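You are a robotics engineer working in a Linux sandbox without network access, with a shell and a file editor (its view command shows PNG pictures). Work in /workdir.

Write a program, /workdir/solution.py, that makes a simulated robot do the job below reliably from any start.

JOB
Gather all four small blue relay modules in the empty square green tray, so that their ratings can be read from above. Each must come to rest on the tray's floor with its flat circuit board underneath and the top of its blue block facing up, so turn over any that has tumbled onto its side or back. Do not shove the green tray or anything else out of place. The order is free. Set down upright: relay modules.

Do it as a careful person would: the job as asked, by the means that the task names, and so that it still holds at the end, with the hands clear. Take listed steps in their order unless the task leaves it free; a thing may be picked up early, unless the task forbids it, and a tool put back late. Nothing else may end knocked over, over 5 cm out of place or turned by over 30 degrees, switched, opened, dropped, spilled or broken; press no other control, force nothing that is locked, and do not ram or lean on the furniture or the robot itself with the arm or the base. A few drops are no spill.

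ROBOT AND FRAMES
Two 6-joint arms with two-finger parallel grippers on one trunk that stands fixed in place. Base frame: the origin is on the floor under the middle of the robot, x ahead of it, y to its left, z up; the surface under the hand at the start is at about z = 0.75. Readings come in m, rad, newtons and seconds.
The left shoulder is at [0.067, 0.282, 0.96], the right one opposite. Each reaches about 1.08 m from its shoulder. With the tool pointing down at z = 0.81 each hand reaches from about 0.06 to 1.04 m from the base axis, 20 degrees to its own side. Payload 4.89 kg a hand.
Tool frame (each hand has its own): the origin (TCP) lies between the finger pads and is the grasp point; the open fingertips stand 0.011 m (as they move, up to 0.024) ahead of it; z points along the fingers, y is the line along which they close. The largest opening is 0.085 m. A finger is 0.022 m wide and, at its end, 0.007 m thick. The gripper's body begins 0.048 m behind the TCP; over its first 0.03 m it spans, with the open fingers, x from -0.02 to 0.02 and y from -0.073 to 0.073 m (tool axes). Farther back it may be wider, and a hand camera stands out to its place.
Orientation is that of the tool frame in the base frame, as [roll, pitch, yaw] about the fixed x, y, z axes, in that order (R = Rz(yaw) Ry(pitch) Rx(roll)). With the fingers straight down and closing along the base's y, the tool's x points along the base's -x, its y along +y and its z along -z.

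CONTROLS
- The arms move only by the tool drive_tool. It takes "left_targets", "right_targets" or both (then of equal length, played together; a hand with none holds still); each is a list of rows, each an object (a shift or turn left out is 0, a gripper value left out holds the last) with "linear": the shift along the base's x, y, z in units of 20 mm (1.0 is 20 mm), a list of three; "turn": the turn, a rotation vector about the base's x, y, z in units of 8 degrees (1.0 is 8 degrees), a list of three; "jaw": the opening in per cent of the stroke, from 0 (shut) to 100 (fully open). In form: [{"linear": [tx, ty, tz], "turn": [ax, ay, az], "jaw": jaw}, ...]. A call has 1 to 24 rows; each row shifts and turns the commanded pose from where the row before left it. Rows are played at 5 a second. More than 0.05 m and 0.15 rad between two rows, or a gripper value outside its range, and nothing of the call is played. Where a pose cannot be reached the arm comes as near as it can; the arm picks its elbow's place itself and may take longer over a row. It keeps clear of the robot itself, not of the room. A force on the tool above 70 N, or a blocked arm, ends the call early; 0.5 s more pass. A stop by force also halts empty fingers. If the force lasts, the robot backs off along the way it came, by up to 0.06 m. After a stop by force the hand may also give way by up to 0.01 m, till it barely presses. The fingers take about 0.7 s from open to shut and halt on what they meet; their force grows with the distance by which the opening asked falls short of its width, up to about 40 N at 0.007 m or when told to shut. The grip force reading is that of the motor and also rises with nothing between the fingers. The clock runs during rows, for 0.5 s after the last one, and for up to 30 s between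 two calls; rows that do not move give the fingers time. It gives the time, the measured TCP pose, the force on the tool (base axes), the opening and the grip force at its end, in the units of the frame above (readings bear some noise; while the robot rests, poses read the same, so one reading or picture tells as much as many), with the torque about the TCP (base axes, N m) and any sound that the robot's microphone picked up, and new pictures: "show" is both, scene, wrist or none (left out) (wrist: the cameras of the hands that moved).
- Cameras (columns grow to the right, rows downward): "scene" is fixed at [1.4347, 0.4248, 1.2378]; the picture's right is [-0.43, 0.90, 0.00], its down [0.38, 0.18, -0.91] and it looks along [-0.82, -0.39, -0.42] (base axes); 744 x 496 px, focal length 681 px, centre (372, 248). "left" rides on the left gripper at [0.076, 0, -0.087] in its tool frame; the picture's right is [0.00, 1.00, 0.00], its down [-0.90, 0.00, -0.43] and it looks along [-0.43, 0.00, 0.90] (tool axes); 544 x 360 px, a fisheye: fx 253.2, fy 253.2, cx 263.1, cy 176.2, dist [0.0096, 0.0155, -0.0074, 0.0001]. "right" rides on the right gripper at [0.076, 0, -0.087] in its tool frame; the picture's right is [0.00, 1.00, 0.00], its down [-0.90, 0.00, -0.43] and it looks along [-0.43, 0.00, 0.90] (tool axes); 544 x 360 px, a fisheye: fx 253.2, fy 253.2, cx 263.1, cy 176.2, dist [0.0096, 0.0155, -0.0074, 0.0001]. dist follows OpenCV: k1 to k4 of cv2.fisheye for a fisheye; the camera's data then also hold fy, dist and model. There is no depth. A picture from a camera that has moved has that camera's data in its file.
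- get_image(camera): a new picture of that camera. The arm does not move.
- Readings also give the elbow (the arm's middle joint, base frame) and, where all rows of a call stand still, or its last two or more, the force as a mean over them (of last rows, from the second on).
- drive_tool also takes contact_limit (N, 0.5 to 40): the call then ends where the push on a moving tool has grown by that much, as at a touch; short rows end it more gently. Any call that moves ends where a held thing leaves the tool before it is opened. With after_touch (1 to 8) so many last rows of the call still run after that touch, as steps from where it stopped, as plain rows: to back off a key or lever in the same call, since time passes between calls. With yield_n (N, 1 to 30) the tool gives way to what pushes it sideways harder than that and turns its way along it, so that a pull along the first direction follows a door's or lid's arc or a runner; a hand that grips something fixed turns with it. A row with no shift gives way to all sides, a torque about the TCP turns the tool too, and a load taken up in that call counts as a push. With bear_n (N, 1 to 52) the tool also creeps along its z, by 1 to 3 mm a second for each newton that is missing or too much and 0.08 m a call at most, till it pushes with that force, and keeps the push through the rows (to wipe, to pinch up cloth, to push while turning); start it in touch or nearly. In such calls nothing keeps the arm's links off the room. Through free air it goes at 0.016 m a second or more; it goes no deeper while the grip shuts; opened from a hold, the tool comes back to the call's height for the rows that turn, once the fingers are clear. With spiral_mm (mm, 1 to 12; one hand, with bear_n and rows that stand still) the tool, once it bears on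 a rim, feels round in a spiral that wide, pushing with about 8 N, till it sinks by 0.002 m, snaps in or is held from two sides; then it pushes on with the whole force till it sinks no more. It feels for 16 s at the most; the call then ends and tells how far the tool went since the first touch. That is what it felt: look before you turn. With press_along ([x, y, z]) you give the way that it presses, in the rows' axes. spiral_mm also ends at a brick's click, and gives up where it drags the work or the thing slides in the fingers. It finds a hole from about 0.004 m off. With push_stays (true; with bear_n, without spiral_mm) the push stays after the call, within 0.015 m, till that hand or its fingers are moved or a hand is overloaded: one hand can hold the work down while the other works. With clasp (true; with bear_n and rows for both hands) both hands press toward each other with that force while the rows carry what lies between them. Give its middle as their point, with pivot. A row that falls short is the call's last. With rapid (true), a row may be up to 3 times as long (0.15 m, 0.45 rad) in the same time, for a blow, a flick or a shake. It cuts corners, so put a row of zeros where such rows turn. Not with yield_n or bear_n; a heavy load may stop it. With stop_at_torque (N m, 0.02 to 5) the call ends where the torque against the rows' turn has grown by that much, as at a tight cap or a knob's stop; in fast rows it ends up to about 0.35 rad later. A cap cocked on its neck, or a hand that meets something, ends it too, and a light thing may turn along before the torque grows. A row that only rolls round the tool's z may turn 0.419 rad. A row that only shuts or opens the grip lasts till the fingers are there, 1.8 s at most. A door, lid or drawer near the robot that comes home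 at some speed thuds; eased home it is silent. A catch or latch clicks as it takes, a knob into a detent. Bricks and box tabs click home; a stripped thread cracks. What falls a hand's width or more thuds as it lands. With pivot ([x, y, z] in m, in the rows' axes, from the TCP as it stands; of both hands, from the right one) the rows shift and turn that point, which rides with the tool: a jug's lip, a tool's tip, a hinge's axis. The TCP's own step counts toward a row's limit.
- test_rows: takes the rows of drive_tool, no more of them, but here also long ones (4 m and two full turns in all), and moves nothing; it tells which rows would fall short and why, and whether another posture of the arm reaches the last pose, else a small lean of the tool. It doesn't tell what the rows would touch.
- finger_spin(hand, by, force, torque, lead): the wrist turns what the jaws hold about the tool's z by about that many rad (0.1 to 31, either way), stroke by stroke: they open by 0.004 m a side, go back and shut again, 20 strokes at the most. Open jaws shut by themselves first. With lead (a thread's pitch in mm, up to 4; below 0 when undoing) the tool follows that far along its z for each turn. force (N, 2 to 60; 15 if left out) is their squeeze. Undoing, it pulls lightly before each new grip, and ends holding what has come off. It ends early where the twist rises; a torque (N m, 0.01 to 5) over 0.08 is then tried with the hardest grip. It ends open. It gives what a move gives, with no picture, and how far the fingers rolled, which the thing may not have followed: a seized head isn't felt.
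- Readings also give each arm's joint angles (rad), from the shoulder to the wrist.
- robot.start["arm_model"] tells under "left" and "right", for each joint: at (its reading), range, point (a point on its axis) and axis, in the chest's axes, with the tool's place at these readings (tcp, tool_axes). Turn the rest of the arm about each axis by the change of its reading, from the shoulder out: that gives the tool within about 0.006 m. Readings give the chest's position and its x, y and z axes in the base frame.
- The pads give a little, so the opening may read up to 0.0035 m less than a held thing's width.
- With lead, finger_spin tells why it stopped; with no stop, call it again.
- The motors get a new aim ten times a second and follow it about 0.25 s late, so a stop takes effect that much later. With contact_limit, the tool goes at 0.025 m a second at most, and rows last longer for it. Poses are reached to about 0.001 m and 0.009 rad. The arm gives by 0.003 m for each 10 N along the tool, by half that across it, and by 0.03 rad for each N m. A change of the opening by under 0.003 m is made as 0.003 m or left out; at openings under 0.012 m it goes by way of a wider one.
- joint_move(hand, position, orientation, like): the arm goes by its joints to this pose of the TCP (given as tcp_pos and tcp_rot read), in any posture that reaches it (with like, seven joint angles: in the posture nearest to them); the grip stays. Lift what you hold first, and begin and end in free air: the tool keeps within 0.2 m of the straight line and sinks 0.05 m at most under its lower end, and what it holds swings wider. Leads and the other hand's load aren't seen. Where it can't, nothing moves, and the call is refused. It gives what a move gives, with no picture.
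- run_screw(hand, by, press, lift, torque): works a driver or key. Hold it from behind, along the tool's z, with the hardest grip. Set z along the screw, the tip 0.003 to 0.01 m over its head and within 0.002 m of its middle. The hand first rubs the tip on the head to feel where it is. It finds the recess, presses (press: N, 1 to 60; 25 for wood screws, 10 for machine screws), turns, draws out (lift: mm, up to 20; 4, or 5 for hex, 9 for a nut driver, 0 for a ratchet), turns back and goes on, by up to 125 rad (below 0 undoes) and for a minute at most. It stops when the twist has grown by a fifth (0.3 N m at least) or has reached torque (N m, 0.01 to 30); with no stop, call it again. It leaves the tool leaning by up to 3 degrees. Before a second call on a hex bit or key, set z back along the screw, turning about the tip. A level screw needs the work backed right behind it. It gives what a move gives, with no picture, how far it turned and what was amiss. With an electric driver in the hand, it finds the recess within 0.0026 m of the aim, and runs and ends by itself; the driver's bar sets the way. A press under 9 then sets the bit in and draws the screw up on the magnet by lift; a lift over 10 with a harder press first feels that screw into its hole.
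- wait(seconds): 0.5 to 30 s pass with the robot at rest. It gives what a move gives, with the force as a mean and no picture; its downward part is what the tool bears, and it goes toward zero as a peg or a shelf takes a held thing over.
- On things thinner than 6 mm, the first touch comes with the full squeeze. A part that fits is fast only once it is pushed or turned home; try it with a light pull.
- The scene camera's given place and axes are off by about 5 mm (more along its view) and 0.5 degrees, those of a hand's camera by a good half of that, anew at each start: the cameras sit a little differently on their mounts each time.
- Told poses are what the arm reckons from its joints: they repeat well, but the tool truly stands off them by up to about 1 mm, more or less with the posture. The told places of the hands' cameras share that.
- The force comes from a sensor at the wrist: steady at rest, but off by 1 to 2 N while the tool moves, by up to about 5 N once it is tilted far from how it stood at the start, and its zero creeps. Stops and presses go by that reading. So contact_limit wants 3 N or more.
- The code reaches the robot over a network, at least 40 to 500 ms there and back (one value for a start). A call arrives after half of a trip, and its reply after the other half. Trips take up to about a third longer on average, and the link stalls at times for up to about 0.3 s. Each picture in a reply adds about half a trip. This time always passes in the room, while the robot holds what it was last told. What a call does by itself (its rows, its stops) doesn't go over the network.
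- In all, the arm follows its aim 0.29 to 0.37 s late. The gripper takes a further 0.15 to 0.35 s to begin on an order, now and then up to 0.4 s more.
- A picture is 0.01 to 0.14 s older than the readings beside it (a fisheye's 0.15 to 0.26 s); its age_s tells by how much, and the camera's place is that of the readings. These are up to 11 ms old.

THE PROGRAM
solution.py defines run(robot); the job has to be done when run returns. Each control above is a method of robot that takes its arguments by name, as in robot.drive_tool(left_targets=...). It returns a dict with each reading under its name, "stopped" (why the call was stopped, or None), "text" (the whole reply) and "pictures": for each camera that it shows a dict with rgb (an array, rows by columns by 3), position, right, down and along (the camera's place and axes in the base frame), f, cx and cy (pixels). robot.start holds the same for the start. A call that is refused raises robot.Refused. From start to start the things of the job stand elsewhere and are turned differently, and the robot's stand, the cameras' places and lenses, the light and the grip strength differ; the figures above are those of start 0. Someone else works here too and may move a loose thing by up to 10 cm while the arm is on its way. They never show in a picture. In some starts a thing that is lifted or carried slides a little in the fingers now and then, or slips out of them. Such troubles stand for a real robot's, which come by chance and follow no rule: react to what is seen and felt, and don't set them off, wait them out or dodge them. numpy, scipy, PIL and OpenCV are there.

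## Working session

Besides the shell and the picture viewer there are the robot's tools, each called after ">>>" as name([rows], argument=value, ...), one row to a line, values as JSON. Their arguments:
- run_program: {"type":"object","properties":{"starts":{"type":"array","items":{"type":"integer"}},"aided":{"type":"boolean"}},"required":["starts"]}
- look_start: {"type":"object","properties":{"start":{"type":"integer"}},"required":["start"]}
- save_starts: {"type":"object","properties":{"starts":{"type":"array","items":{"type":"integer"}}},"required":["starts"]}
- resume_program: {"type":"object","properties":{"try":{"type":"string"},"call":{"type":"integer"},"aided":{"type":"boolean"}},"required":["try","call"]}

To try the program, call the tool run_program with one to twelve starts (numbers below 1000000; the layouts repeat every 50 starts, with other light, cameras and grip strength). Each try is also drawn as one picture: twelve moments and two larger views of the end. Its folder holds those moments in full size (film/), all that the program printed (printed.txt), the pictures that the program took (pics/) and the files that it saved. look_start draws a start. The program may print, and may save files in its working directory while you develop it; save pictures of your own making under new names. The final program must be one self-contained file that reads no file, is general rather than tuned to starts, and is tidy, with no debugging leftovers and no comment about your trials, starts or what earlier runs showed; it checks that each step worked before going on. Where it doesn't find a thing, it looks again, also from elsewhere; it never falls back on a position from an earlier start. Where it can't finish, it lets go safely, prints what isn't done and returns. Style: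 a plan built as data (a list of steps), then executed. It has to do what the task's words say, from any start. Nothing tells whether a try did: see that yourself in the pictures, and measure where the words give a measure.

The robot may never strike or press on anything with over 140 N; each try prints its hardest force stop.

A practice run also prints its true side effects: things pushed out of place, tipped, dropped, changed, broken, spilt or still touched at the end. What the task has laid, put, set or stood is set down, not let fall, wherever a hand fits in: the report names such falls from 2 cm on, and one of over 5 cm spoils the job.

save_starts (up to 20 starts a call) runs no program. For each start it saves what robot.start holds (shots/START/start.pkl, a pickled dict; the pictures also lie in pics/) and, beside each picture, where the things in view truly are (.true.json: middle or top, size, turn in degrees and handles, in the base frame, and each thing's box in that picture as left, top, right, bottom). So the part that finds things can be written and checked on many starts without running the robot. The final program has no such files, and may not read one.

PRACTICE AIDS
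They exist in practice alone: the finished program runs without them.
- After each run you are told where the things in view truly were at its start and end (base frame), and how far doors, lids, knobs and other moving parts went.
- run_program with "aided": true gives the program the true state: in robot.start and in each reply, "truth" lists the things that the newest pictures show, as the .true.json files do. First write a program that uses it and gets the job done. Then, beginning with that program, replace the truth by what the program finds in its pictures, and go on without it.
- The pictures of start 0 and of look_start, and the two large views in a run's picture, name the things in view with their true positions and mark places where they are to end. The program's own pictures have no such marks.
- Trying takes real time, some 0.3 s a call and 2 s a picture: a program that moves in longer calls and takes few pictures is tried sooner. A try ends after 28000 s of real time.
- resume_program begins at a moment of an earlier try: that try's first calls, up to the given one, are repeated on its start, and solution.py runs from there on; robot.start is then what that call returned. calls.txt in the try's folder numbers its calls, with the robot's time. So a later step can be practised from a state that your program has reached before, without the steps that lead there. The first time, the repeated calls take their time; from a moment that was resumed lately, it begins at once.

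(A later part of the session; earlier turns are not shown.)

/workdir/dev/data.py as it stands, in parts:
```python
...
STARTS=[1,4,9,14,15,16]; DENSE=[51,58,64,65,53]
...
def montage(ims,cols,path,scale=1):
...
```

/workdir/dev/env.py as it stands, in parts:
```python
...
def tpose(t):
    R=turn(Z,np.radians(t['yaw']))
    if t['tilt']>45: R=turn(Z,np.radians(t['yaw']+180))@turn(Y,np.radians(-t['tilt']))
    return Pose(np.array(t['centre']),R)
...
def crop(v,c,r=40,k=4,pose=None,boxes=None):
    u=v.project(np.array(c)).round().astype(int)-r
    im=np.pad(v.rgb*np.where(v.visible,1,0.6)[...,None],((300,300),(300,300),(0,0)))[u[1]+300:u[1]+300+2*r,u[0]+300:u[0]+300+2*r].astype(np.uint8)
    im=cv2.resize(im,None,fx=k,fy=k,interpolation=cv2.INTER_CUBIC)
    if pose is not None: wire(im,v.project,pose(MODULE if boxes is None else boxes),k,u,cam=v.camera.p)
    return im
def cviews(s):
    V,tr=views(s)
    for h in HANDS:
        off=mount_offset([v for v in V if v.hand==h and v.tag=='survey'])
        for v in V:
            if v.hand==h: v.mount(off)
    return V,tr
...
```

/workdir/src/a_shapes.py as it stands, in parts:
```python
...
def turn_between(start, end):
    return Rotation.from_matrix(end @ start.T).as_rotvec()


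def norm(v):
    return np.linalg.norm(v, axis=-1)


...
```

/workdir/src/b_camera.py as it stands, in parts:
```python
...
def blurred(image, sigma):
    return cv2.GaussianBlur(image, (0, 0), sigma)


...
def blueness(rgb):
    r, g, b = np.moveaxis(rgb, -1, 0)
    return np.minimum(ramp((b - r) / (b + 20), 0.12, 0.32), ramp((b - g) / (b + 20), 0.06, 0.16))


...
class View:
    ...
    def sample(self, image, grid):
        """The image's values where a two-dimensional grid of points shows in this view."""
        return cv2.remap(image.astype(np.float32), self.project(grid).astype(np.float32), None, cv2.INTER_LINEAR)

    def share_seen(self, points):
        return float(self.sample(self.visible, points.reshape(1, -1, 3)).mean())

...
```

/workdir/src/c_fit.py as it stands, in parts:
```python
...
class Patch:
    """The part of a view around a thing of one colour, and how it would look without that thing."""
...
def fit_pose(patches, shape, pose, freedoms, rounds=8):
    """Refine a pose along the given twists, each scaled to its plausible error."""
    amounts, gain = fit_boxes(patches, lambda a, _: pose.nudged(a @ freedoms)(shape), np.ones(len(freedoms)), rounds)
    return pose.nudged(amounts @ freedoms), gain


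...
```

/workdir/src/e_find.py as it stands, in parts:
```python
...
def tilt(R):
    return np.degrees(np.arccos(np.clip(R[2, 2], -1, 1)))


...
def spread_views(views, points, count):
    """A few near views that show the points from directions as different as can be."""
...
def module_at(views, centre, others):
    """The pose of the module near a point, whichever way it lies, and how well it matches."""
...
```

```bash
cd /workdir && cat src/c_fit.py src/d_stereo.py src/e_find.py
```

```text
# ---------------------------------------------------------------------------- fitting box models

def face_cover(boxes, rays, softness):
    """How much of each ray's pixel each face covers; the boxes are given from the camera's place."""
    faces = boxes[:, FACES]
    middles = faces.mean(axis=2)
    outward = unit(middles - boxes.mean(axis=1, keepdims=True))
    facing = (outward * middles).sum(axis=-1) < 0
    sides = unit(np.cross(faces, np.roll(faces, -1, axis=2)))
    sides *= np.sign((sides * middles[:, :, None]).sum(axis=-1))[..., None] / softness
    edge = np.tanh(sides[facing].astype(np.float32) @ rays.T)
    cover = np.zeros((*facing.shape, len(rays)), np.float32)
    cover[facing] = np.maximum(edge[:, 0] + edge[:, 2], 0) * np.maximum(edge[:, 1] + edge[:, 3], 0) / 4
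    # A box hides another if it lies wholly beyond one of that one's visible faces.
    beyond = np.einsum("afk,bck->abfc", outward, boxes) - (outward * middles).sum(axis=-1)[:, None, :, None]
    hidden_by = ((beyond.min(axis=-1) > -1e-5) & facing[:, None]).any(axis=-1)
    open_share = 1 - np.minimum(cover.sum(axis=1), 1)
    for index, in_front in enumerate(hidden_by):
        cover[index] *= open_share[in_front].prod(axis=0)
    return cover.reshape(-1, len(rays)).T


class Patch:
    """The part of a view around a thing of one colour, and how it would look without that thing."""

    TINT_WEIGHT = 60.0

    def __init__(self, view, centre, radius, tint_of, ignore=()):
        self.view = view
        reach = radius * view.lens[0] / norm(centre - view.camera.p) * 1.2 + 8
        size = view.rgb.shape[1::-1]
        self.corner = np.clip(view.project(centre) - reach, 0, np.subtract(size, 8)).astype(int)
        end = np.clip(view.project(centre) + reach, self.corner + 8, size).astype(int)
        window = np.s_[self.corner[1]:end[1], self.corner[0]:end[0]]
        rgb = view.rgb[window]
        self.tint = tint_of(blurred(rgb, 0.6))
        self.usable = view.visible[window] & ~grown(self.silhouette(ignore), 1)
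        self.rays = view.rays[window] @ view.camera.R.T.astype(np.float32)
        plain = (~grown(self.tint > 0.3, 2) & view.visible[window]).astype(np.float32)[..., None]
        weighted = np.dstack([rgb * plain, plain])
        spread = weighted + sum(w * blurred(weighted, s) for s, w in ((1.5, 1e-2), (5, 1e-4), (15, 1e-6)))
        self.background = np.dstack([spread[..., :3] / (spread[..., 3:] + 1e-15), np.zeros_like(self.tint)])
        self.seen = np.dstack([rgb, self.TINT_WEIGHT * self.tint])

    def silhouette(self, boxes):
        mask = np.zeros(self.tint.shape, np.uint8)
        for corners in boxes:
            outline = ((self.view.project(corners) - self.corner) * 16).round().astype(np.int32)
            cv2.fillConvexPoly(mask, cv2.convexHull(outline), 1, shift=4)
        return mask > 0

    def pixels_around(self, boxes, margin):
        inside = self.silhouette(boxes)
        chosen = grown(inside, margin) & self.usable
        return self.rays[chosen], self.seen[chosen] - self.background[chosen], self.background[chosen]


def robust(residual):
    return np.sqrt((residual ** 2).sum(axis=-1) + 15.0 ** 2)


def fit_boxes(patches, boxes_in, spreads, rounds=8):
    """Find the parameters with which a box model looks most like the patches.

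    boxes_in(parameters, view) gives the model's boxes, and spreads tells how far each parameter may
    plausibly lie from zero. Returns the parameters and how much of the pictures the model explains.
    """
    spreads = np.asarray(spreads, float)
    count, probe = len(spreads), 0.003
    state, gain, pixels = np.zeros(count), 0.0, []
    for number in range(rounds + 1):
        if number % 4 == 0:
            pixels = [patch.pixels_around(boxes_in(state * spreads, patch.view), 5) for patch in patches]
        curvature, slope, gain = 30 * np.eye(count), -30 * state, 0.0
        for patch, (rays, wanted, background) in zip(patches, pixels):
            if len(rays) < 20:
                continue
            view = patch.view
            softness = (2.0 if number < rounds // 3 else 1.1) / view.lens[0]
            probes = np.vstack([state, state + probe * np.eye(count)]) if number < rounds else [state]
            covers = [face_cover(boxes_in(s * spreads, view) - view.camera.p, rays, softness) for s in probes]
            cover = covers[0]
            front = wanted + cover.sum(axis=1, keepdims=True) * background
            mean = front.sum(axis=0) / (cover.sum() + 1)
            colours = np.linalg.solve(cover.T @ cover + 0.5 * np.eye(cover.shape[1]), cover.T @ front + 0.5 * mean)
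            colours = np.clip(colours, 0, 255).astype(np.float32)
            colours[:, 3] = Patch.TINT_WEIGHT
            drawn = [c @ colours - c.sum(axis=1, keepdims=True) * background for c in covers]
            residual = wanted - drawn[0]
            gain += float((robust(wanted) - robust(residual)).sum())
            if number < rounds:
                weight = robust(residual)[:, None] ** -0.5
                jacobian = np.array([((d - drawn[0]) * weight).ravel() for d in drawn[1:]]) / probe
                curvature += jacobian @ jacobian.T
                slope += jacobian @ (residual * weight).ravel()
        if number < rounds:
            step = 1.3 * np.linalg.solve(curvature + 0.002 * np.diag(np.diag(curvature)), slope)
            state += step / max(1.0, np.abs(step).max() / 0.7)
    return state * spreads, gain


def fit_pose(patches, shape, pose, freedoms, rounds=8):
    """Refine a pose along the given twists, each scaled to its plausible error."""
    amounts, gain = fit_boxes(patches, lambda a, _: pose.nudged(a @ freedoms)(shape), np.ones(len(freedoms)), rounds)
    return pose.nudged(amounts @ freedoms), gain


ANY_WAY = np.diag([4 * MM, 4 * MM, 4 * MM, 0.2, 0.2, 0.2])
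LEVEL = ANY_WAY[[0, 1, 2, 5]]
SLIDING = ANY_WAY[[0, 1, 5]]


def darkness(rgb):
    return 1 - ramp(rgb[..., 0] / np.percentile(rgb[..., 0], 85), 0.65, 0.85)


def mount_offset(views):
    """How far a hand's camera sits off its told place, from where its open fingers show."""
    view = copy.copy(views[0])
    view.rgb = np.percentile([v.rgb for v in views], 85, axis=0).astype(np.float32)
    view.visible = np.ones_like(view.visible)
    pads = pad_boxes(view.opening) - MM * X  # their rounded edge shows a little short
    fingers = view.tool
    for _ in range(3):
        tips = fingers(np.array([[11, -46, 6], [11, 46, 6]]) * MM)
        patches = [Patch(view, tip, 7 * MM, darkness) for tip in tips]
        fingers, _ = fit_pose(patches, pads, fingers, ANY_WAY[:3], rounds=12)
    offset = view.tool.R.T @ (view.tool.p - fingers.p)
    return offset if norm(offset) < 15 * MM else np.zeros(3)


# ---------------------------------------------------------------------------- stereo

def plane_grid(low, high, cell, height):
    xs, ys = np.meshgrid(np.arange(low[0], high[0], cell), np.arange(low[1], high[1], cell))
    return np.dstack([xs, ys, np.full_like(xs, height)])


class TopView:
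    """A view redrawn on the table's plane, ready for stereo matching."""

    CELL = 1.6 * MM

    def __init__(self, view):
        self.eye = view.camera.p
        self.height = self.eye[2] - TABLE
        middle = view.on_plane(view.lens[2], view.lens[3], TABLE)[:2]
        self.corner = middle - 1.1 * self.height
        grid = plane_grid(self.corner, middle + 1.1 * self.height, self.CELL, TABLE)
        self.places = grid[..., :2]
        valid = (view.sample(view.visible, grid) > 0.99).astype(np.float32)
        shade = np.log(view.sample(blurred(view.rgb, 0.6), grid) + 25) * valid[..., None]
        local_mean = blurred(shade, 2.5) / (blurred(valid, 2.5)[..., None] + 1e-6)
        self.detail = (shade - local_mean) * valid[..., None]
        levels = np.clip((blurred(shade, 0.6) - 3.2) * 100, 0, 255).astype(np.uint8)
        self.valid = ~grown(valid == 0, 3)
        self.edges = (cv2.Canny(levels, 12, 24, L2gradient=True) > 0) & self.valid

    def warp_from(self, other, rise):
        """The other top view as it would show here if everything stood that far above the table."""
        mine, theirs = 1 - rise / self.height, 1 - rise / other.height
        origin = other.eye[:2] + (self.eye[:2] + (self.corner - self.eye[:2]) * mine - other.eye[:2]) / theirs
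        matrix = np.c_[mine / theirs * np.eye(2), (origin - other.corner) / self.CELL]
        return cv2.warpAffine(other.detail, matrix, self.edges.shape[::-1],
                              flags=cv2.INTER_LINEAR | cv2.WARP_INVERSE_MAP)

    def edge_points(self, others):
        """This view's edges as points in space, and the places where the room's floor shows instead."""
        def window_sum(image):
            return cv2.GaussianBlur(cv2.transform(image, np.ones((1, 3))), (9, 9), 2.0)[self.edges]

        rises = np.r_[-TABLE + np.array([-0.06, 0, 0.06]), self.height * (1 - 1 / np.arange(0.92, 2.6, 0.022))]
        energy = window_sum(self.detail ** 2)
        matches = np.empty((len(rises), len(others), len(energy)), np.float32)
        for (i, rise), (j, other) in itertools.product(enumerate(rises), enumerate(others)):
            warped = self.warp_from(other, rise)
            matches[i, j] = 2 * window_sum(warped * self.detail) / (window_sum(warped ** 2) + energy)
        scores = np.sort(matches, axis=1)[:, -2:].mean(axis=1)
        peak, best = scores.argmax(axis=0), scores.max(axis=0)
        away = np.abs(np.arange(len(rises))[:, None] - peak)
        rival = np.where(away > 5, scores, -1).max(axis=0)
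        weights = np.exp(20 * (scores - best)) * (away <= 2)
        rise = rises @ weights / weights.sum(axis=0)
        sure = (best > 0.7) & (1 - rival > 1.4 * (1 - best) + 0.02)
        places = self.places[self.edges]
        points = np.c_[self.eye[:2] + (places - self.eye[:2]) * (1 - rise / self.height)[:, None], TABLE + rise]
        return points[sure & (rise > -0.015)], places[sure & (rise < -0.6)]

    def shows(self, mask, points):
        """Whether each point falls on the mask."""
        places = self.eye[:2] + (points[:, :2] - self.eye[:2]) / (1 - (points[:, 2:] - TABLE) / self.height)
        cells = np.clip(((places - self.corner) / self.CELL).round().astype(int), -1, mask.shape[::-1])
        return np.pad(mask, (0, 1))[cells[:, 1], cells[:, 0]]


def confirmed(clouds, within):
    """The points that another view found too, and that don't stand alone."""
    points = np.vstack(clouds)
    support = sum(cKDTree(cloud).query(points, distance_upper_bound=within)[0] < within for cloud in clouds)
    points = points[support >= 2]
    return points[cKDTree(points).query_ball_point(points, 2 * within, return_length=True) >= 10]


def stereo_points(views):
    """Points on the edges of the things on the table, and places of its plane that lie beyond its rim."""
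    tops = [TopView(view) for view in views]
    clouds, voids = zip(*(top.edge_points(sorted(tops, key=lambda other: norm(other.eye - top.eye))[1:5])
                          for top in tops))
    points = confirmed(clouds, 3 * MM)
    in_view = sum(top.shows(top.valid, points) for top in tops)
    on_edge = sum(top.shows(grown(top.edges, 2), points) for top in tops)
    return points[on_edge >= 0.55 * in_view], confirmed(voids, 4 * MM)


# ---------------------------------------------------------------------------- finding things

# How a module can lie on a flat surface: upright, on either side, on its back, on either end.
RESTS = [turn(axis, np.radians(angle)) for axis, angle in
         ((Y, 0), (Y, 94), (Y, -94), (Y, 180), (X, 93), (X, -115))]
GOOD_MATCH = 0.72


def relay_blueness(rgb):
    """The sky blue of a relay's block, as against the navy and violet of handles and cases."""
    r, g, b = np.moveaxis(rgb, -1, 0)
    return blueness(rgb) * ramp((g - r) / np.maximum(b - r, 1), 0.15, 0.3) * ramp(b - r, 25, 45)


def underside(pose):
    return pose(MODULE_CORNERS)[:, 2].min()


def standing(R, place, surface):
    """The pose of a module that rests on a surface at the given height."""
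    return Pose(np.r_[place[:2], surface - (MODULE_CORNERS @ R[2]).min()], R)


def tilt(R):
    return np.degrees(np.arccos(np.clip(R[2, 2], -1, 1)))


def boxes_of(poses):
    return [corners for pose in poses for corners in pose(MODULE)]


def match_of(patches, boxes):
    """From 0 to 1: how fully the colour fills the model's outline without spilling over it."""
    filled, total = 0.0, 40.0
    for patch in patches:
        inside = patch.silhouette(boxes)
        core = ~grown(~inside, 1) & patch.usable
        reach = 2 + 5 * MM * patch.view.lens[0] / norm(boxes[0][0] - patch.view.camera.p)
        around = grown(inside, reach) & ~grown(inside, 1) & patch.usable
        filled += patch.tint[core].sum()
        total += core.sum() + patch.tint[around].sum()
    return filled / total


def spread_views(views, points, count):
    """A few near views that show the points from directions as different as can be."""
    centre = points.reshape(-1, 3).mean(axis=0)
    views, chosen = [view for view in views if view.share_seen(points) > 0.7], []

    def merit(view):
        way = view.camera.p - centre
        apart = min([norm(unit(way) - unit(other.camera.p - centre)) for other in chosen], default=1)
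        return min(apart, 0.6) / norm(way) ** 2

    while views and len(chosen) < count:
        chosen.append(max(views, key=merit))
        views.remove(chosen[-1])
    return chosen


def coloured_spots(views, tint_of, size, heights):
    """Points that look coloured, in blobs of about that size, from most views; with those views."""
    blobs, lines = [], []
    for view in views:
        pixels = size * view.lens[0] / (view.camera.p[2] - TABLE)
        blob = blurred(tint_of(blurred(view.rgb, 0.6)) * view.visible, 0.25 * pixels)
        peaks = (blob > 0.45) & (blob >= cv2.dilate(blob, np.ones((9, 9))))
        blobs.append(blob)
        lines += [[view.on_plane(*middle, height) for height in heights]
                  for middle in cv2.connectedComponentsWithStats(peaks.astype(np.uint8))[3][1:]]
    if not lines:
        return []
    lines = np.array(lines)
    colour = np.array([view.sample(blob, lines) for view, blob in zip(views, blobs)])
    weight = np.array([view.sample(view.visible, lines) * unit(view.camera.p - lines)[..., 2] ** 4 for view in views])
    support = (colour * weight).sum(axis=0) / (weight.sum(axis=0) + 0.4 * weight.max(axis=0) + 0.05)
    spots = []
    for line in np.argsort(-support.max(axis=1)):
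        level = support[line].argmax()
        point = lines[line, level]
        if support[line, level] > 0.3 and all(norm(point - other) > size for other, _ in spots):
            spots.append((point, [view for view, c in zip(views, colour[:, line, level]) if c > 0.4]))
    return spots


def rough_poses(patches, shape, centre, orientations, cell):
    """For each orientation, the score and pose near the centre where the outline covers the most colour."""
    grids = [plane_grid(centre - 50 * cell, centre + 50.5 * cell, cell, centre[2] + rise)
             for rise in (-4 * MM, 0, 4 * MM)]
    maps = [[cv2.remap(((2 * patch.tint - 1) * patch.usable).astype(np.float32),
                       (patch.view.project(grid) - patch.corner).astype(np.float32), None, cv2.INTER_LINEAR)
             for grid in grids] for patch in patches]
    found = []
    for R in orientations:
        boxes, scores = shape @ R.T, 0
        for patch, levels in zip(patches, maps):
            way = centre - patch.view.camera.p
            outline = np.zeros((65, 65), np.float32)
            for corners in (boxes[..., :2] - boxes[..., 2:] * way[:2] / way[2]) / cell + 32:
                cv2.fillConvexPoly(outline, cv2.convexHull((corners * 16).astype(np.int32)), 1, shift=4)
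            scores = scores + np.array([cv2.matchTemplate(level, outline, cv2.TM_CCORR) for level in levels])
        level, row, column = np.unravel_index(scores.argmax(), scores.shape)
        found.append((scores.max(), Pose(grids[level][row + 32, column + 32], R)))
    return sorted(found, key=lambda item: -item[0])


def module_at(views, centre, others):
    """The pose of the module near a point, whichever way it lies, and how well it matches."""
    views = spread_views(views, centre + BLOCK, 4)
    if len(views) < 2:
        return None, 0.0
    patches = [Patch(view, centre, 40 * MM, blueness, boxes_of(others)) for view in views]
    guesses = []
    for rest in RESTS:
        ranked = rough_poses(patches, MODULE, centre, [turn(Z, a * np.pi / 12) @ rest for a in range(24)], MM)
        guesses += [ranked[0], next(g for g in ranked if not g[1].near(ranked[0][1], 1, 60))]
    bar = 0.7 * max(score for score, _ in guesses)
    if bar < 100:
        return None, 0.0
    fits = [fit_pose(patches, MODULE, pose, LEVEL, rounds=7) for score, pose in guesses if score >= bar]
    fits.sort(key=lambda fit: -fit[1])
    flat, flat_gain = fit_pose(patches, MODULE, fits[0][0], LEVEL)
    leaning, leaning_gain = max((fit_pose(patches, MODULE, pose, ANY_WAY, rounds=12) for pose, _ in fits[:3]),
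                                key=lambda fit: fit[1])
    pose = leaning if leaning_gain > 1.01 * flat_gain and not leaning.near(flat, 1, 8) else flat
    return pose, match_of(patches, pose(MODULE))


def find_modules(views, known, wanted, near=None, within=np.inf):
    """The poses of up to so many modules other than the known ones, the best matches first."""
    found = []
    for point, showing in coloured_spots(views, relay_blueness, 17 * MM, TABLE + np.arange(9, 150, 3) * MM)[:16]:
        others = known + [pose for pose, _ in found]
        taken = any((np.abs(pose.inverse()(point)) < np.array([12, 22, 14]) * MM).all() for pose in others)
        if taken or (near is not None and norm((point - near)[:2]) > within):
            continue
        pose, match = module_at(showing, point, others)
        if match > GOOD_MATCH:
            found.append((pose, match))
        if sum(match > GOOD_MATCH + 0.08 for _, match in found) >= wanted:
            break
    return [pose for pose, _ in sorted(found, key=lambda item: -item[1])[:wanted]]


def track(views, shape, pose, freedoms, tint_of, ignore):
    """Refine the pose of a thing that should lie about there; gives the pose and how well it matches."""
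    patches = [Patch(view, pose.p, norm(shape).max() + 12 * MM, tint_of, ignore) for view in views]
    pose, _ = fit_pose(patches, shape, pose, freedoms, rounds=12)
    return pose, match_of(patches, pose(shape))


def find_tray(views, ignore):
    for point, showing in coloured_spots(views, greenness, 80 * MM, [TABLE + 10 * MM])[:5]:
        centre = point - 10 * MM * Z
        showing = spread_views(showing, centre + TRAY, 4)
        if showing:
            patches = [Patch(view, centre, 0.12, greenness, ignore) for view in showing]
            _, pose = rough_poses(patches, TRAY, centre, [turn(Z, a * np.pi / 36) for a in range(18)], 3 * MM)[0]
            pose, match = track(showing, TRAY, Pose(np.r_[pose.p[:2], TABLE], pose.R), SLIDING, greenness, ignore)
            if match > GOOD_MATCH:
                return pose
    return None
```

```bash
cd /workdir && cat dev/env.py dev/data.py dev/t5.py dev/t6.py && cat solution.py
```

```text
import glob,sys,time
for _f in sorted(glob.glob('/workdir/src/[a-y]_*.py')): exec(compile(open(_f).read(),_f,'exec'))
from data import *
np.set_printoptions(precision=4,suppress=True,linewidth=170)
def mkview(p,hand,rd):
    tool=Pose(np.array(rd[hand+'_tcp_pos']),Rotation.from_euler('xyz',rd[hand+'_tcp_rot']).as_matrix())
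    return View(p,hand,tool,rd[hand+'_gripper_width'])
def views(s):
    P,tr=load(s); V=[]
    for p in P:
        v=mkview(p,p['hand'],p['reading']); v.tag=p['tag']; V.append(v)
    return V,tr
def oldviews(run):
    V=[]
    for r in pickle.load(open(f'/workdir/runs/{run}/log.pkl','rb')):
        if r['cam']!='scene':
            v=mkview(r['pictures'][r['cam']],r['cam'],r['last']); v.tag=r['tag']; v.truth=r['truth']; V.append(v)
    return V
def tpose(t):
    R=turn(Z,np.radians(t['yaw']))
    if t['tilt']>45: R=turn(Z,np.radians(t['yaw']+180))@turn(Y,np.radians(-t['tilt']))
    return Pose(np.array(t['centre']),R)
def wire(im,proj,boxes,k,off=(0,0),col=(255,255,0),cam=None):
    for b in boxes:
        uv=(proj(b)-off+0.5)*k-0.5
        for f in FACES:
            if cam is not None and (b[f].mean(0)-b.mean(0))@(cam-b[f].mean(0))<0: continue
            cv2.polylines(im,[(uv[f]*16).round().astype(np.int32)],True,col,1,cv2.LINE_AA,4)
def crop(v,c,r=40,k=4,pose=None,boxes=None):
    u=v.project(np.array(c)).round().astype(int)-r
    im=np.pad(v.rgb*np.where(v.visible,1,0.6)[...,None],((300,300),(300,300),(0,0)))[u[1]+300:u[1]+300+2*r,u[0]+300:u[0]+300+2*r].astype(np.uint8)
    im=cv2.resize(im,None,fx=k,fy=k,interpolation=cv2.INTER_CUBIC)
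    if pose is not None: wire(im,v.project,pose(MODULE if boxes is None else boxes),k,u,cam=v.camera.p)
    return im
def cviews(s):
    V,tr=views(s)
    for h in HANDS:
        off=mount_offset([v for v in V if v.hand==h and v.tag=='survey'])
        for v in V:
            if v.hand==h: v.mount(off)
    return V,tr
def hmap(P,lo=(0.2,-0.6),hi=(1.25,0.6),cell=0.002):
    H=np.full((int((hi[0]-lo[0])/cell),int((hi[1]-lo[1])/cell)),-1.)
    ij=((P[:,:2]-lo)/cell).astype(int); ok=(ij>=0).all(1)&(ij<H.shape).all(1)
    np.maximum.at(H,tuple(ij[ok].T),P[ok,2]-TABLE)
    return hcol(H)
def hcol(H):
    im=cv2.applyColorMap((np.sqrt(np.clip(H/0.18,0,1))*255).astype(np.uint8),cv2.COLORMAP_TURBO)[...,::-1].copy()
    im[H<0.004]=(190,190,190); im[H<-0.5]=255
    return im
import pickle,numpy as np,glob
from PIL import Image
STARTS=[1,4,9,14,15,16]; DENSE=[51,58,64,65,53]
def load(s):
    L=pickle.load(open(f'/workdir/runs/00{4 if s<50 else 5}_start{s}/log.pkl','rb'))
    out=[];tr={}
    for r in L:
        for c,p in r['pictures'].items():
            p=dict(p);p['hand']=c;p['tag']=r['tag'];p['reading']={k:v for k,v in r.items() if k not in('pictures','truth')};out.append(p)
        for t in r['truth']:
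            tr[(t['name'],tuple(t.get('centre',t.get('top'))))]=t
    return out,list(tr.values())
def montage(ims,cols,path,scale=1):
    h=max(i.shape[0] for i in ims);w=max(i.shape[1] for i in ims)
    rows=-(-len(ims)//cols)
    M=np.zeros((h*rows,w*cols,3),np.uint8)
    for i,im in enumerate(ims):
        if im.ndim==2: im=np.dstack([im]*3)
        M[h*(i//cols):h*(i//cols)+im.shape[0],w*(i%cols):w*(i%cols)+im.shape[1]]=im
    I=Image.fromarray(M)
    if scale!=1: I=I.resize((int(I.width*scale),int(I.height*scale)),Image.BICUBIC)
    I.save('/workdir/pics/'+path)
from env import *
ims=[]
for s in DENSE:
    V,tr=cviews(s); t=time.time()
    P=stereo_points([v for v in V if v.tag=='survey']); print(time.time()-t,len(P)); ims.append(hmap(P)); np.save(f'cloud{s}.npy',P)
montage(ims[:4],2,'a.png',1.25)
import env
from env import *
orig=env.module_at
def ma(views,centre,others):
    t=time.time(); pose,m=orig(views,centre,others)
    T=min(ms,key=lambda q:norm(q.p-centre))
    if pose is None: print('    none',centre)
    elif norm(T.p-centre)<0.025:
        a=np.degrees(norm(turn_between(T.R,pose.R))); print('    ok ',(pose.p-T.p).round(4)*1000,'%.1f deg match %.2f  t %.1f'%(a,m,time.time()-t),'BAD' if a>8 else '')
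    else: print('    false',centre,'%.2f'%m)
    return pose,m
env.module_at=ma
for s in map(int,sys.argv[1:]):
    V,tr=cviews(s); S=[v for v in V if v.tag=='survey']
    ms=[tpose(t) for t in tr if t['name']=='relay module']
    t=[t for t in tr if t['name']=='pin tray' and 'top' in t][0]
    T=find_tray(S,[]); print(s,'tray',(T.p[:2]-t['top'][:2])*1000,np.degrees(np.arctan2(T.R[1,0],T.R[0,0])).round(1))
    find_modules(S,[],9)
    print('  close')
    for tag in sorted({v.tag for v in V}-{'survey'}):
        c=np.array(eval(tag)); find_modules([v for v in V if v.tag==tag],[m for m in ms if norm(m.p-c)>0.005],1,c,0.03)
import numpy as np, pickle, time
from scipy.spatial.transform import Rotation as Rot
def Rz(a): return Rot.from_euler('z',a).as_matrix()
def Rax(ax,a): return Rot.from_rotvec(np.array(ax,float)/np.linalg.norm(ax)*a).as_matrix()
DOWN=np.diag([-1.,1,-1])
rad=np.radians
class X:
    def __init__(s,robot):
        s.r=robot; s.last=robot.start; s.log=[]; s.truth=robot.start.get('truth')
    def pose(s,h):
        return np.array(s.last[h+'_tcp_pos']),Rot.from_euler('xyz',s.last[h+'_tcp_rot']).as_matrix()
    def move(s,h,p=None,R=None,jaw=None,step=0.045,**kw):
        p0,R0=s.pose(h)
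        p=p0 if p is None else np.array(p,float); R=R0 if R is None else R
        d=p-p0; w=Rot.from_matrix(R@R0.T).as_rotvec()
        n=int(max(1,np.ceil(np.linalg.norm(d)/step),np.ceil(np.linalg.norm(w)/0.14)))
        row={'linear':list(d/n/0.02),'turn':list(w/n/rad(8))}
        if jaw is not None: row['jaw']=float(np.clip(jaw/0.085*100,0,100))
        while n>0:
            k=min(n,24); n-=k
            s.last=s.r.drive_tool(**{h+'_targets':[row]*k},**kw)
            if s.last['stopped']: print('STOP',s.last['stopped']); break
        p1,R1=s.pose(h)
        e=np.linalg.norm(p1-p); ea=np.degrees(Rot.from_matrix(R@R1.T).magnitude())
        print(f"t={s.last['time_s']:.1f} {h} at {p1.round(4)} err {((p1-p)*1000).round(1)} {ea:.2f}deg F {s.last[h+'_contact_force']} w {s.last[h+'_gripper_width']} gf {s.last[h+'_gripper_force']}")
        return s.last
    def jaw(s,h,w):
        s.last=s.r.drive_tool(**{h+'_targets':[{'jaw':float(np.clip(w/0.085*100,0,100))}]})
        print(f"t={s.last['time_s']:.1f} jaw {w} -> w {s.last[h+'_gripper_width']} gf {s.last[h+'_gripper_force']} F {s.last[h+'_contact_force']}",s.last['stopped'])
        return s.last[h+'_gripper_width']
    def look(s,c,tag=''):
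        r=s.r.get_image(camera=c); r=dict(r); r['tag']=tag; r['cam']=c; r['last']={k:v for k,v in s.last.items() if k not in('pictures','truth')}
        s.log.append(r); 
        if 'truth' in r: s.truth=r['truth']
        return r
    def save(s,name='log.pkl'): pickle.dump(s.log,open(name,'wb'))
    def view(s,h,target,yaw,dist,tilt=0.,**kw):
        # camera axis through target
        R=Rz(yaw)@DOWN@Rax([0,1,0],tilt)
        cam=np.array(target)-dist*R@np.array([-0.43,0,0.903])
        return s.move(h,cam-R@np.array([0.076,0,-0.087]),R,**kw)
def run(robot):
    x=X(robot)
    cmd={h:x.pose(h)[0] for h in('left','right')}
    seen={}
    def go(show=True,tag='',**t):
        n=int(max(np.ceil(np.linalg.norm(np.array(p)-cmd[h])/0.048) for h,p in t.items()))
        rows={h+'_targets':[{'linear':list((np.array(p)-cmd[h])/n/0.02)}]*n+[{},{}] for h,p in t.items()}
        r=x.last=robot.drive_tool(**rows,show='wrist' if show else 'none')
        for h,p in t.items(): cmd[h]=np.array(p)
        if show: r=dict(r); r['tag']=tag; x.log.append(r)
        for m in r.get('truth',[]):
            if m['name']=='relay module': seen[tuple(m['centre'])]=m
    try:
        xs=np.linspace(0.38,0.86,9)
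        for i,xx in enumerate([*xs,*xs[::-1]]):
            y=(0.40 if i<9 else 0.13)+0.03*(-1)**i
            go(tag='survey',left=[xx,y,0.98],right=[xx,y-0.53,0.98])
        for c in sorted(seen,key=lambda c:-c[1]):
            h='left' if np.hypot(c[0]-.06,c[1]-.42)<0.85 or c[1]>0.1 else 'right'
            if h=='right' and cmd['left'][1]<0.4: go(False,left=[0.5,0.42,0.98])
            px=min(c[0],0.94)
            for d in ([0.0,0.07],[0.0,-0.07],[0.11 if px<0.8 else -0.04,0]):
                go(tag=str(c),**{h:[px+d[0],c[1]+d[1],0.89]})
    finally:
        x.save()
```

```bash
cd /workdir/dev && cat o1 o2; cat > t7.py <<'E'
import env
from env import *
ims=[]
for s in (51,58,64):
    V,tr=cviews(s); S=[v for v in V if v.tag=='survey']
    ms=[tpose(t) for t in tr if t['name']=='relay module']
    A=min(ms,key=lambda m:m.p[1]); print(s,[m.p for m in ms])
    vs=spread_views(S,A(BLOCK),4)
    for v in vs:
        ims.append(crop(v,A.p,35,4))
    for v in vs:
        w=copy.copy(v); w.rgb=np.dstack([blueness(blurred(v.rgb,0.6))*255]*3)
        ims.append(crop(w,A.p,35,4,A))
montage(ims,4,'a.png')
E
OMP_NUM_THREADS=1 python t7.py
```

```text
51 tray [ 0.7324 -0.0337] 45.0
    ok  [-1.8 -0.3 -1.2] 0.9 deg match 0.77  t 1.6 
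    ok  [-0.  -0.8 -1.6] 0.7 deg match 0.78  t 1.7 
    ok  [-1.  -0.2 -2.2] 0.3 deg match 0.70  t 1.6 
    none [0.7042 0.2744 0.759 ]
    false [ 0.6741 -0.4429  0.81  ] 0.41
    false [ 0.6729 -0.4604  0.816 ] 0.42
    false [ 0.6688 -0.5697  0.759 ] 0.57
    false [ 0.6775 -0.428   0.795 ] 0.46
    ok  [ 1.2  0.7 -1.9] 84.7 deg match 0.58  t 1.4 BAD
  close
    ok  [ 1.   0.2 -0.9] 0.5 deg match 0.84  t 1.3 
    ok  [0.8 0.4 0.2] 0.2 deg match 0.76  t 1.3 
    ok  [ 0.9  1.2 -2.9] 86.8 deg match 0.61  t 1.2 BAD
    ok  [ 0.9  1.2 -2.9] 86.8 deg match 0.61  t 1.2 BAD
    ok  [-1.3 -0.6 -0. ] 0.3 deg match 0.82  t 1.4 
58 tray [0.793  0.0682] 44.9
    ok  [ 0.2  0.5 -0.2] 0.6 deg match 0.81  t 1.7 
    ok  [-0.3 -0.8  0.4] 0.6 deg match 0.77  t 1.6 
    ok  [0.2 1.  0.2] 0.1 deg match 0.82  t 1.7 
    ok  [ 1.5  0.7 -2.8] 85.3 deg match 0.61  t 1.6 BAD
    false [ 0.5637 -0.5313  0.759 ] 0.55
    false [ 0.5688 -0.4094  0.81  ] 0.45
    false [ 0.5677 -0.4335  0.813 ] 0.46
    ok  [ 1.8 -0.  -2.3] 85.6 deg match 0.68  t 1.6 BAD
    false [1.1336 0.9946 0.759 ] 0.44
    false [1.1047 1.0147 0.759 ] 0.39
    false [1.1636 1.0128 0.759 ] 0.39
    false [1.1974 0.9778 0.759 ] 0.38
    false [ 0.57   -0.3834  0.795 ] 0.41
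  close
    ok  [ 0.6  0.2 -1.1] 0.0 deg match 0.89  t 1.4 
    ok  [-0.1 -1.2 -0.5] 0.6 deg match 0.83  t 1.3 
    ok  [ 1.3 -0.2 -1.3] 0.1 deg match 0.74  t 1.4 
    ok  [ 0.3  0.8 -0.2] 0.3 deg match 0.82  t 1.3 
64 tray [-1.317  -0.1241] 44.7
    ok  [-1.1 -0.7 -0.4] 0.1 deg match 0.73  t 1.5 
    ok  [-1.4 -0.6 -0.1] 0.4 deg match 0.78  t 1.5 
    ok  [ 0.1  0.1 -2.2] 0.0 deg match 0.69  t 1.6 
    false [ 0.6684 -0.5672  0.759 ] 0.56
    false [ 0.6741 -0.4459  0.81  ] 0.44
    ok  [-2.9 -0.2 -2.5] 92.9 deg match 0.69  t 1.3 BAD
    false [ 0.675  -0.4302  0.801 ] 0.44
    false [ 0.676  -0.4175  0.789 ] 0.45
  close
    ok  [-0.4  0.9 -0.7] 0.3 deg match 0.74  t 1.3 
    ok  [-1.1  0.5  0. ] 0.8 deg match 0.81  t 1.2 
    ok  [-0.8 -0.3 -0.2] 0.6 deg match 0.82  t 1.3 
    ok  [-0.4 -0.5 -0.3] 0.7 deg match 0.81  t 1.3 
65 tray [-0.6976 -0.6453] 45.0
    ok  [-0.7 -0.2 -0.6] 0.4 deg match 0.80  t 1.6 
    ok  [-0.9 -0.2 -0.7] 0.5 deg match 0.78  t 1.6 
    ok  [-0.5  0.4  0.1] 0.1 deg match 0.84  t 1.7 
    ok  [-1.1 -0.2 -1.2] 0.1 deg match 0.85  t 1.7 
    none [ 0.5983 -0.4977  0.759 ]
    none [ 0.6032 -0.3816  0.813 ]
    false [ 0.6015 -0.3986  0.816 ] 0.44
    false [ 0.6041 -0.3648  0.804 ] 0.43
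    none [ 0.6023 -0.4205  0.807 ]
  close
    ok  [-0.8  0.4 -0.8] 0.6 deg match 0.88  t 1.4 
    ok  [-1.2 -0.3 -0.7] 0.4 deg match 0.83  t 1.2 
    ok  [-1.3  0.2 -1.1] 0.1 deg match 0.88  t 1.4 
    ok  [-0.4 -0.2 -0.4] 0.6 deg match 0.85  t 1.3 
51 [array([ 0.877, -0.283,  0.762]), array([ 0.64 , -0.038,  0.758]), array([0.702, 0.264, 0.759]), array([ 0.661, -0.067,  0.759])]
58 [array([ 0.77 , -0.248,  0.762]), array([0.536, 0.011, 0.758]), array([0.631, 0.326, 0.759]), array([ 0.372, -0.105,  0.759])]
64 [array([ 0.877, -0.283,  0.762]), array([ 0.642, -0.025,  0.758]), array([1.045, 0.324, 0.759]), array([ 0.381, -0.097,  0.759])]
```

View /workdir/pics/a.png

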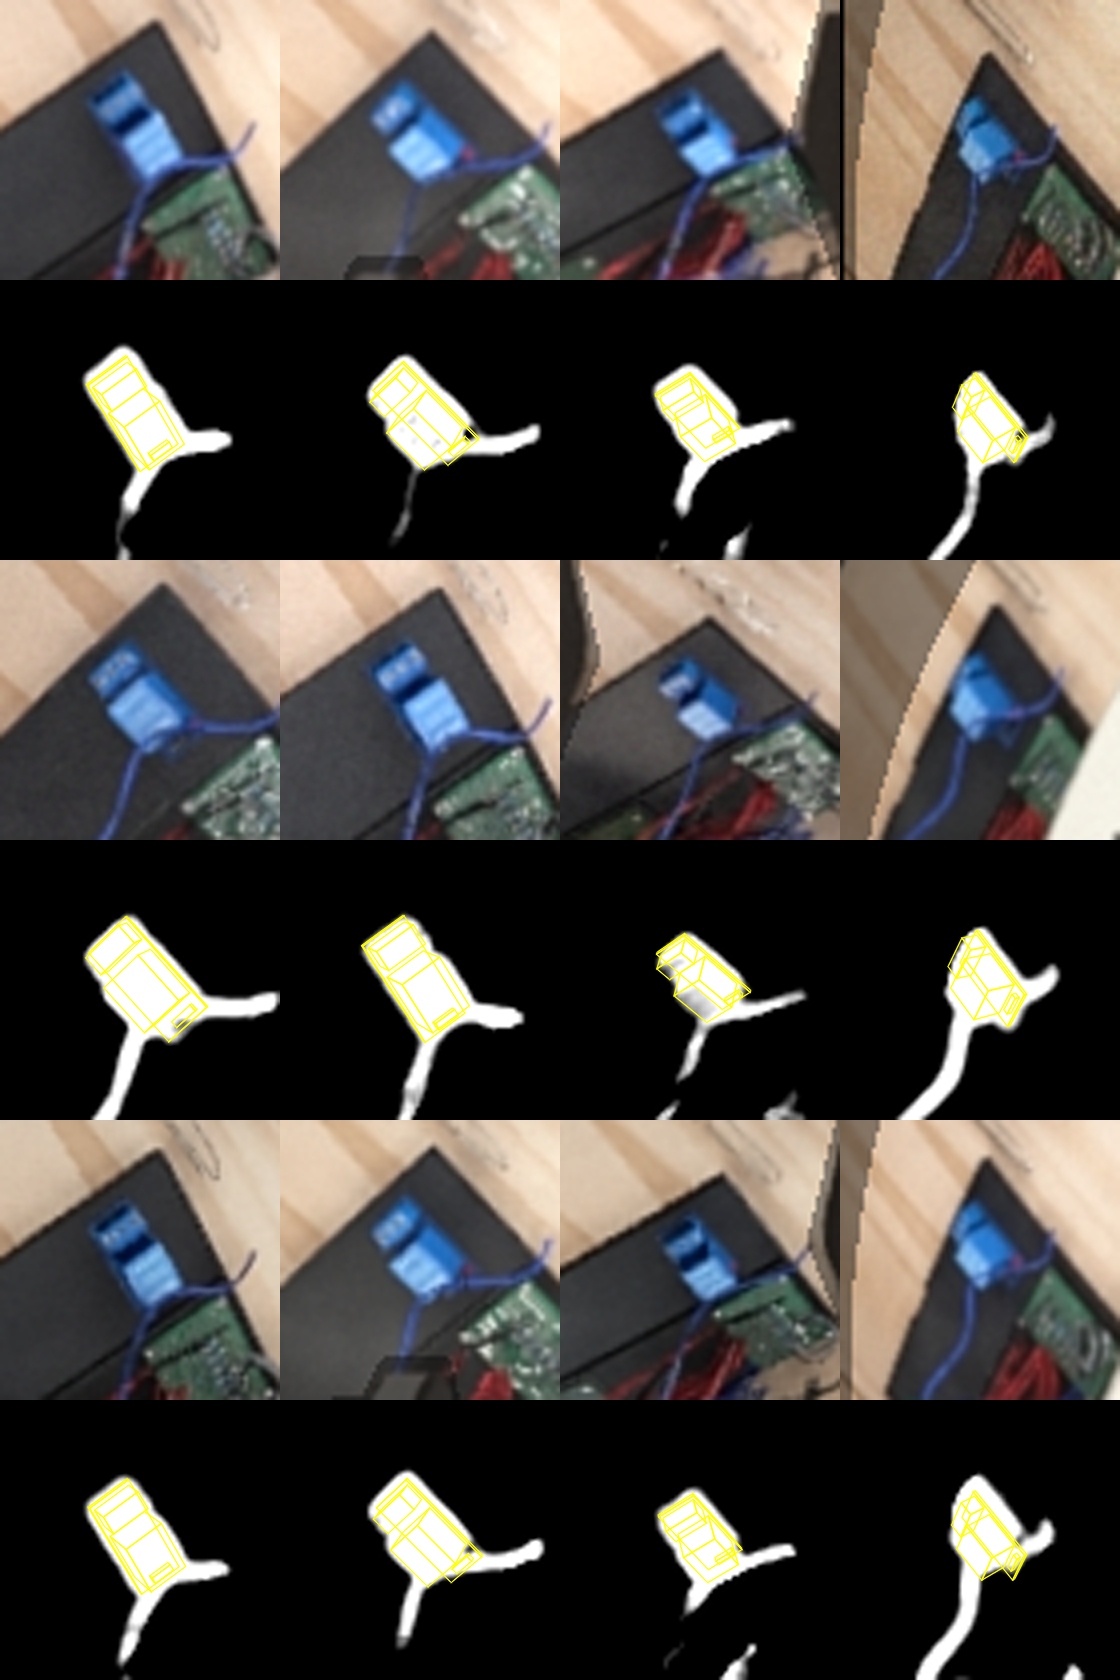

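```bash
cd /workdir/dev && cat > t8.py <<'E'
import env
from env import *
ims=[]
for s in (51,58,64):
    V,tr=cviews(s); S=[v for v in V if v.tag=='survey']
    ms=[tpose(t) for t in tr if t['name']=='relay module']
    for A in ms:
      for name,VV in (('survey',S),('close',[v for v in V if v.tag!='survey' and norm(np.array(eval(v.tag))-A.p)<0.003])):
        pose,m=module_at(VV,A.p+3*MM*Z,[])
        a=np.degrees(norm(turn_between(A.R,pose.R)))
        vs=spread_views(VV,A.p+BLOCK,4)
        patches=[Patch(v,A.p,40*MM,blueness) for v in vs]
        print(s,name,A.p,'ang %.0f match %.2f'%(a,m),'gain found %.0f true %.0f'%(fit_pose(patches,MODULE,pose,LEVEL)[1],fit_pose(patches,MODULE,A,LEVEL)[1]))
        if a>8:
            for v in vs[:3]: ims.append(crop(v,A.p,35,3))
            for v in vs[:3]: ims.append(crop(v,A.p,35,3,pose))
montage(ims,6,'a.png')
E
OMP_NUM_THREADS=1 python t8.py
```

```text
51 survey [ 0.877 -0.283  0.762] ang 1 match 0.77 gain found 151341 true 151331
51 close [ 0.877 -0.283  0.762] ang 0 match 0.82 gain found 300188 true 300187
51 survey [ 0.64  -0.038  0.758] ang 1 match 0.78 gain found 136918 true 136916
51 close [ 0.64  -0.038  0.758] ang 1 match 0.81 gain found 249842 true 249843
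51 survey [0.702 0.264 0.759] ang 173 match 0.51 gain found 45712 true 103899
51 close [0.702 0.264 0.759] ang 87 match 0.61 gain found 183987 true 234423
51 survey [ 0.661 -0.067  0.759] ang 94 match 0.55 gain found 109202 true 133651
51 close [ 0.661 -0.067  0.759] ang 0 match 0.69 gain found 238394 true 238395
58 survey [ 0.77  -0.248  0.762] ang 1 match 0.81 gain found 161146 true 161146
58 close [ 0.77  -0.248  0.762] ang 0 match 0.82 gain found 309464 true 309464
58 survey [0.536 0.011 0.758] ang 1 match 0.77 gain found 146331 true 146336
58 close [0.536 0.011 0.758] ang 1 match 0.83 gain found 212530 true 212517
58 survey [0.631 0.326 0.759] ang 85 match 0.61 gain found 102713 true 125930
58 close [0.631 0.326 0.759] ang 0 match 0.74 gain found 213219 true 213216
58 survey [ 0.372 -0.105  0.759] ang 0 match 0.82 gain found 161000 true 161000
58 close [ 0.372 -0.105  0.759] ang 0 match 0.89 gain found 244237 true 244237
64 survey [ 0.877 -0.283  0.762] ang 0 match 0.76 gain found 137040 true 137040
64 close [ 0.877 -0.283  0.762] ang 1 match 0.82 gain found 276912 true 276912
64 survey [ 0.642 -0.025  0.758] ang 0 match 0.78 gain found 146204 true 146199
64 close [ 0.642 -0.025  0.758] ang 1 match 0.81 gain found 240318 true 240301
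64 survey [1.045 0.324 0.759] ang 93 match 0.69 gain found 56561 true 61676
64 close [1.045 0.324 0.759] ang 1 match 0.81 gain found 168642 true 168647
64 survey [ 0.381 -0.097  0.759] ang 0 match 0.70 gain found 142411 true 142405
64 close [ 0.381 -0.097  0.759] ang 0 match 0.74 gain found 236996 true 236996
```

View /workdir/pics/a.png

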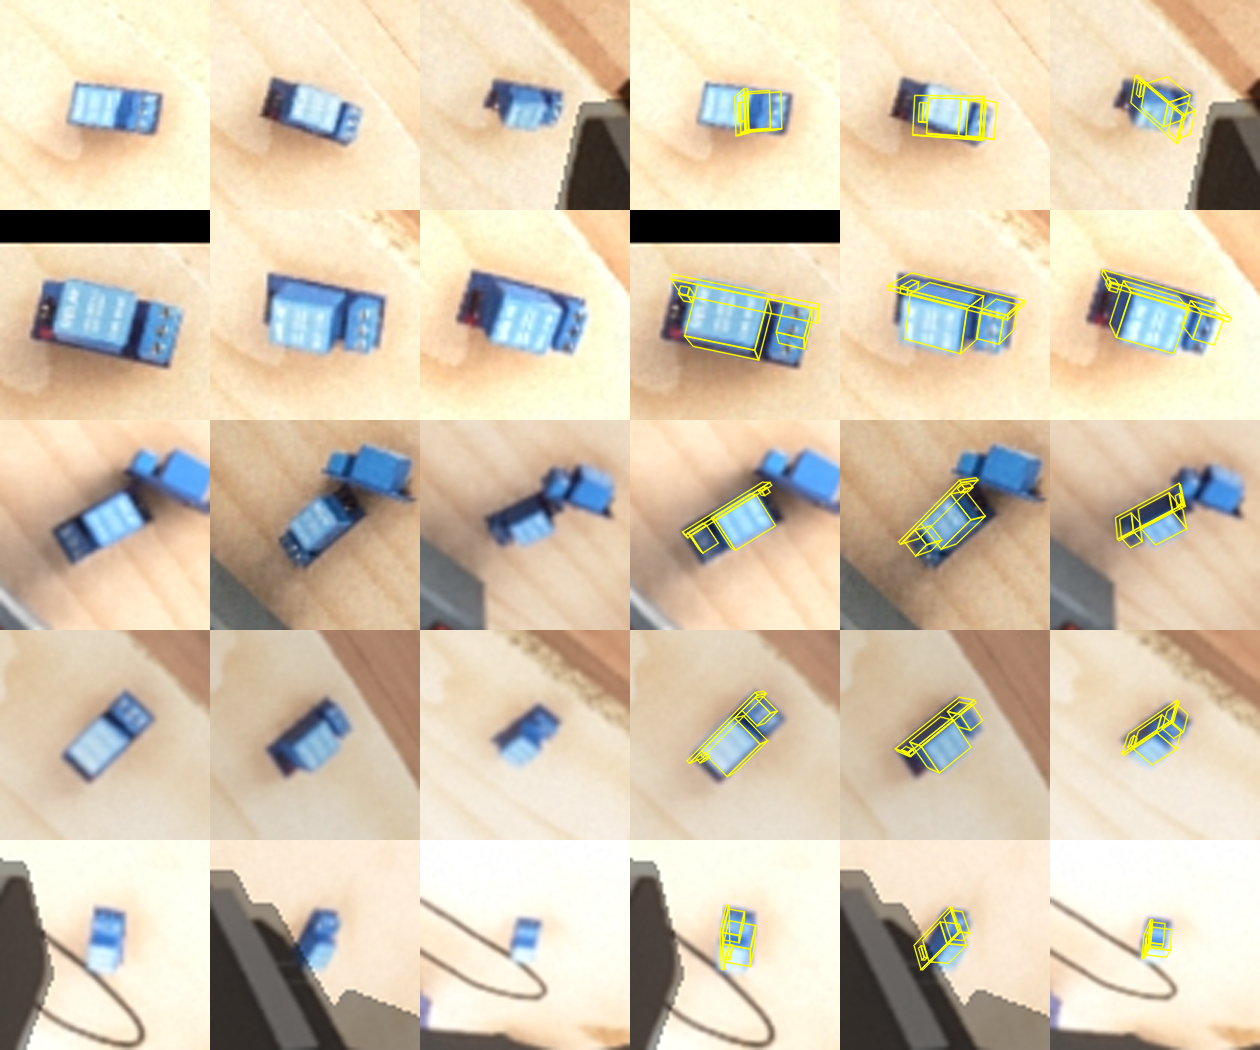

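```bash
cd /workdir/dev && cat > t9.py <<'E'
from env import *
def col(v,p): return v.sample(blurred(v.rgb,1.2),p.reshape(1,-1,3))[0].mean(0)
for s in STARTS+DENSE:
    V,tr=cviews(s)
    ms=[tpose(t) for t in tr if t['name']=='relay module']
    A=max(ms,key=lambda m:m.p[2])
    t=[t for t in tr if t['name']=='pin tray' and 'top' in t][0]
    for h in HANDS:
        lab=[];pl=[];tray=[];brd=[];wood=[]
        for v in V:
            if v.hand!=h: continue
            for m in ms:
                if tilt(m.R)<10 and v.share_seen(m(MODULE))>0.99 and norm(v.camera.p-m.p)<0.42:
                    lab.append(col(v,m(np.array([[0,3,8.3]])*MM)))
                    if m is A: pl.append(col(v,m(np.array([[25,0,-8.7],[-22,0,-8.7]])*MM)))
                    else: wood.append(col(v,m(np.array([[25,0,-8.7],[-22,0,-8.7]])*MM)))
            c=np.r_[t['top'][:2],0.752]
            if v.share_seen(c+BLOCK)>0.99: tray.append(col(v,c))
        S=lambda a:a[:,2]-a[:,:2].max(1)
        o=f'{s} {h:5s}'
        for n,a,f in(('lab',lab,np.argmin),('lab',lab,np.argmax),('plate',pl,np.argmax),('tray',tray,np.argmax),('wood',wood,np.argmax)):
            if a: a=np.array(a); o+=f' {n} {a[f(S(a))].round().astype(int)}'
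        print(o)
E
OMP_NUM_THREADS=1 python t9.py
```

```text
1 left  lab [190 245 253] lab [134 182 233] plate [ 97 120 146] tray [ 95 162 127] wood [120 105  88]
1 right lab [159 210 251] lab [138 192 246] plate [61 59 61] tray [102 172 130] wood [237 201 167]
4 left  lab [189 234 253] lab [134 176 226] plate [105 112 141] tray [ 88 148 113] wood [218 183 156]
4 right lab [138 184 222] lab [111 167 223] plate [57 62 69] tray [ 76 148 113] wood [206 185 160]
9 left  lab [180 240 252] lab [113 166 230] plate [ 93 117 153] tray [102 174 145] wood [222 216 211]
9 right lab [189 235 252] lab [139 198 251] plate [61 61 64] tray [129 190 163] wood [222 212 201]
14 left  lab [163 203 240] lab [128 181 233] plate [ 99 116 147] tray [ 80 144 108] wood [204 174 153]
14 right lab [106 152 192] lab [105 154 200] plate [46 47 47] tray [ 96 149 116] wood [192 170 144]
15 left  lab [168 199 248] lab [141 188 252] plate [ 67  82 113] tray [ 65 121  97] wood [145 120 107]
15 right lab [144 127 116] lab [130 179 238] plate [54 54 58] tray [ 86 144 118] wood [216 210 202]
16 left  lab [203 237 253] lab [125 183 239] plate [ 88  98 123] tray [ 87 140 107] wood [166 159 156]
16 right lab [170 216 252] lab [122 178 236] plate [60 60 64] tray [115 170 137] wood [228 196 167]
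51 left  lab [195 242 251] lab [131 179 221] plate [ 97 109 134] tray [ 91 150 112] wood [231 230 216]
51 right lab [175 226 254] lab [131 186 247] plate [56 57 63] tray [ 96 165 128] wood [214 187 162]
58 left  lab [184 213 233] lab [121 177 228] plate [ 96 105 133] tray [ 66 128  97] wood [168 176 183]
58 right lab [176 204 235] lab [119 172 234] plate [67 67 72] tray [ 67 125  97] wood [199 175 158]
64 left  lab [217 244 254] lab [136 185 235] plate [111 129 157] tray [ 99 180 141] wood [254 241 216]
64 right lab [216 239 251] lab [112 167 220] plate [44 46 50] tray [ 99 163 131] wood [222 204 186]
65 left  lab [206 241 254] lab [126 185 243] plate [ 77 100 130] tray [ 86 154 120] wood [194 169 148]
65 right lab [139 119 101] lab [134 183 236] plate [59 58 61] tray [ 86 142 112] wood [249 241 229]
53 left  lab [227 245 254] lab [153 204 248] plate [ 85 104 128] tray [ 73 135 104] wood [210 202 194]
53 right lab [205 223 241] lab [134 189 248] plate [63 61 64] tray [ 95 153 124] wood [235 209 191]
```

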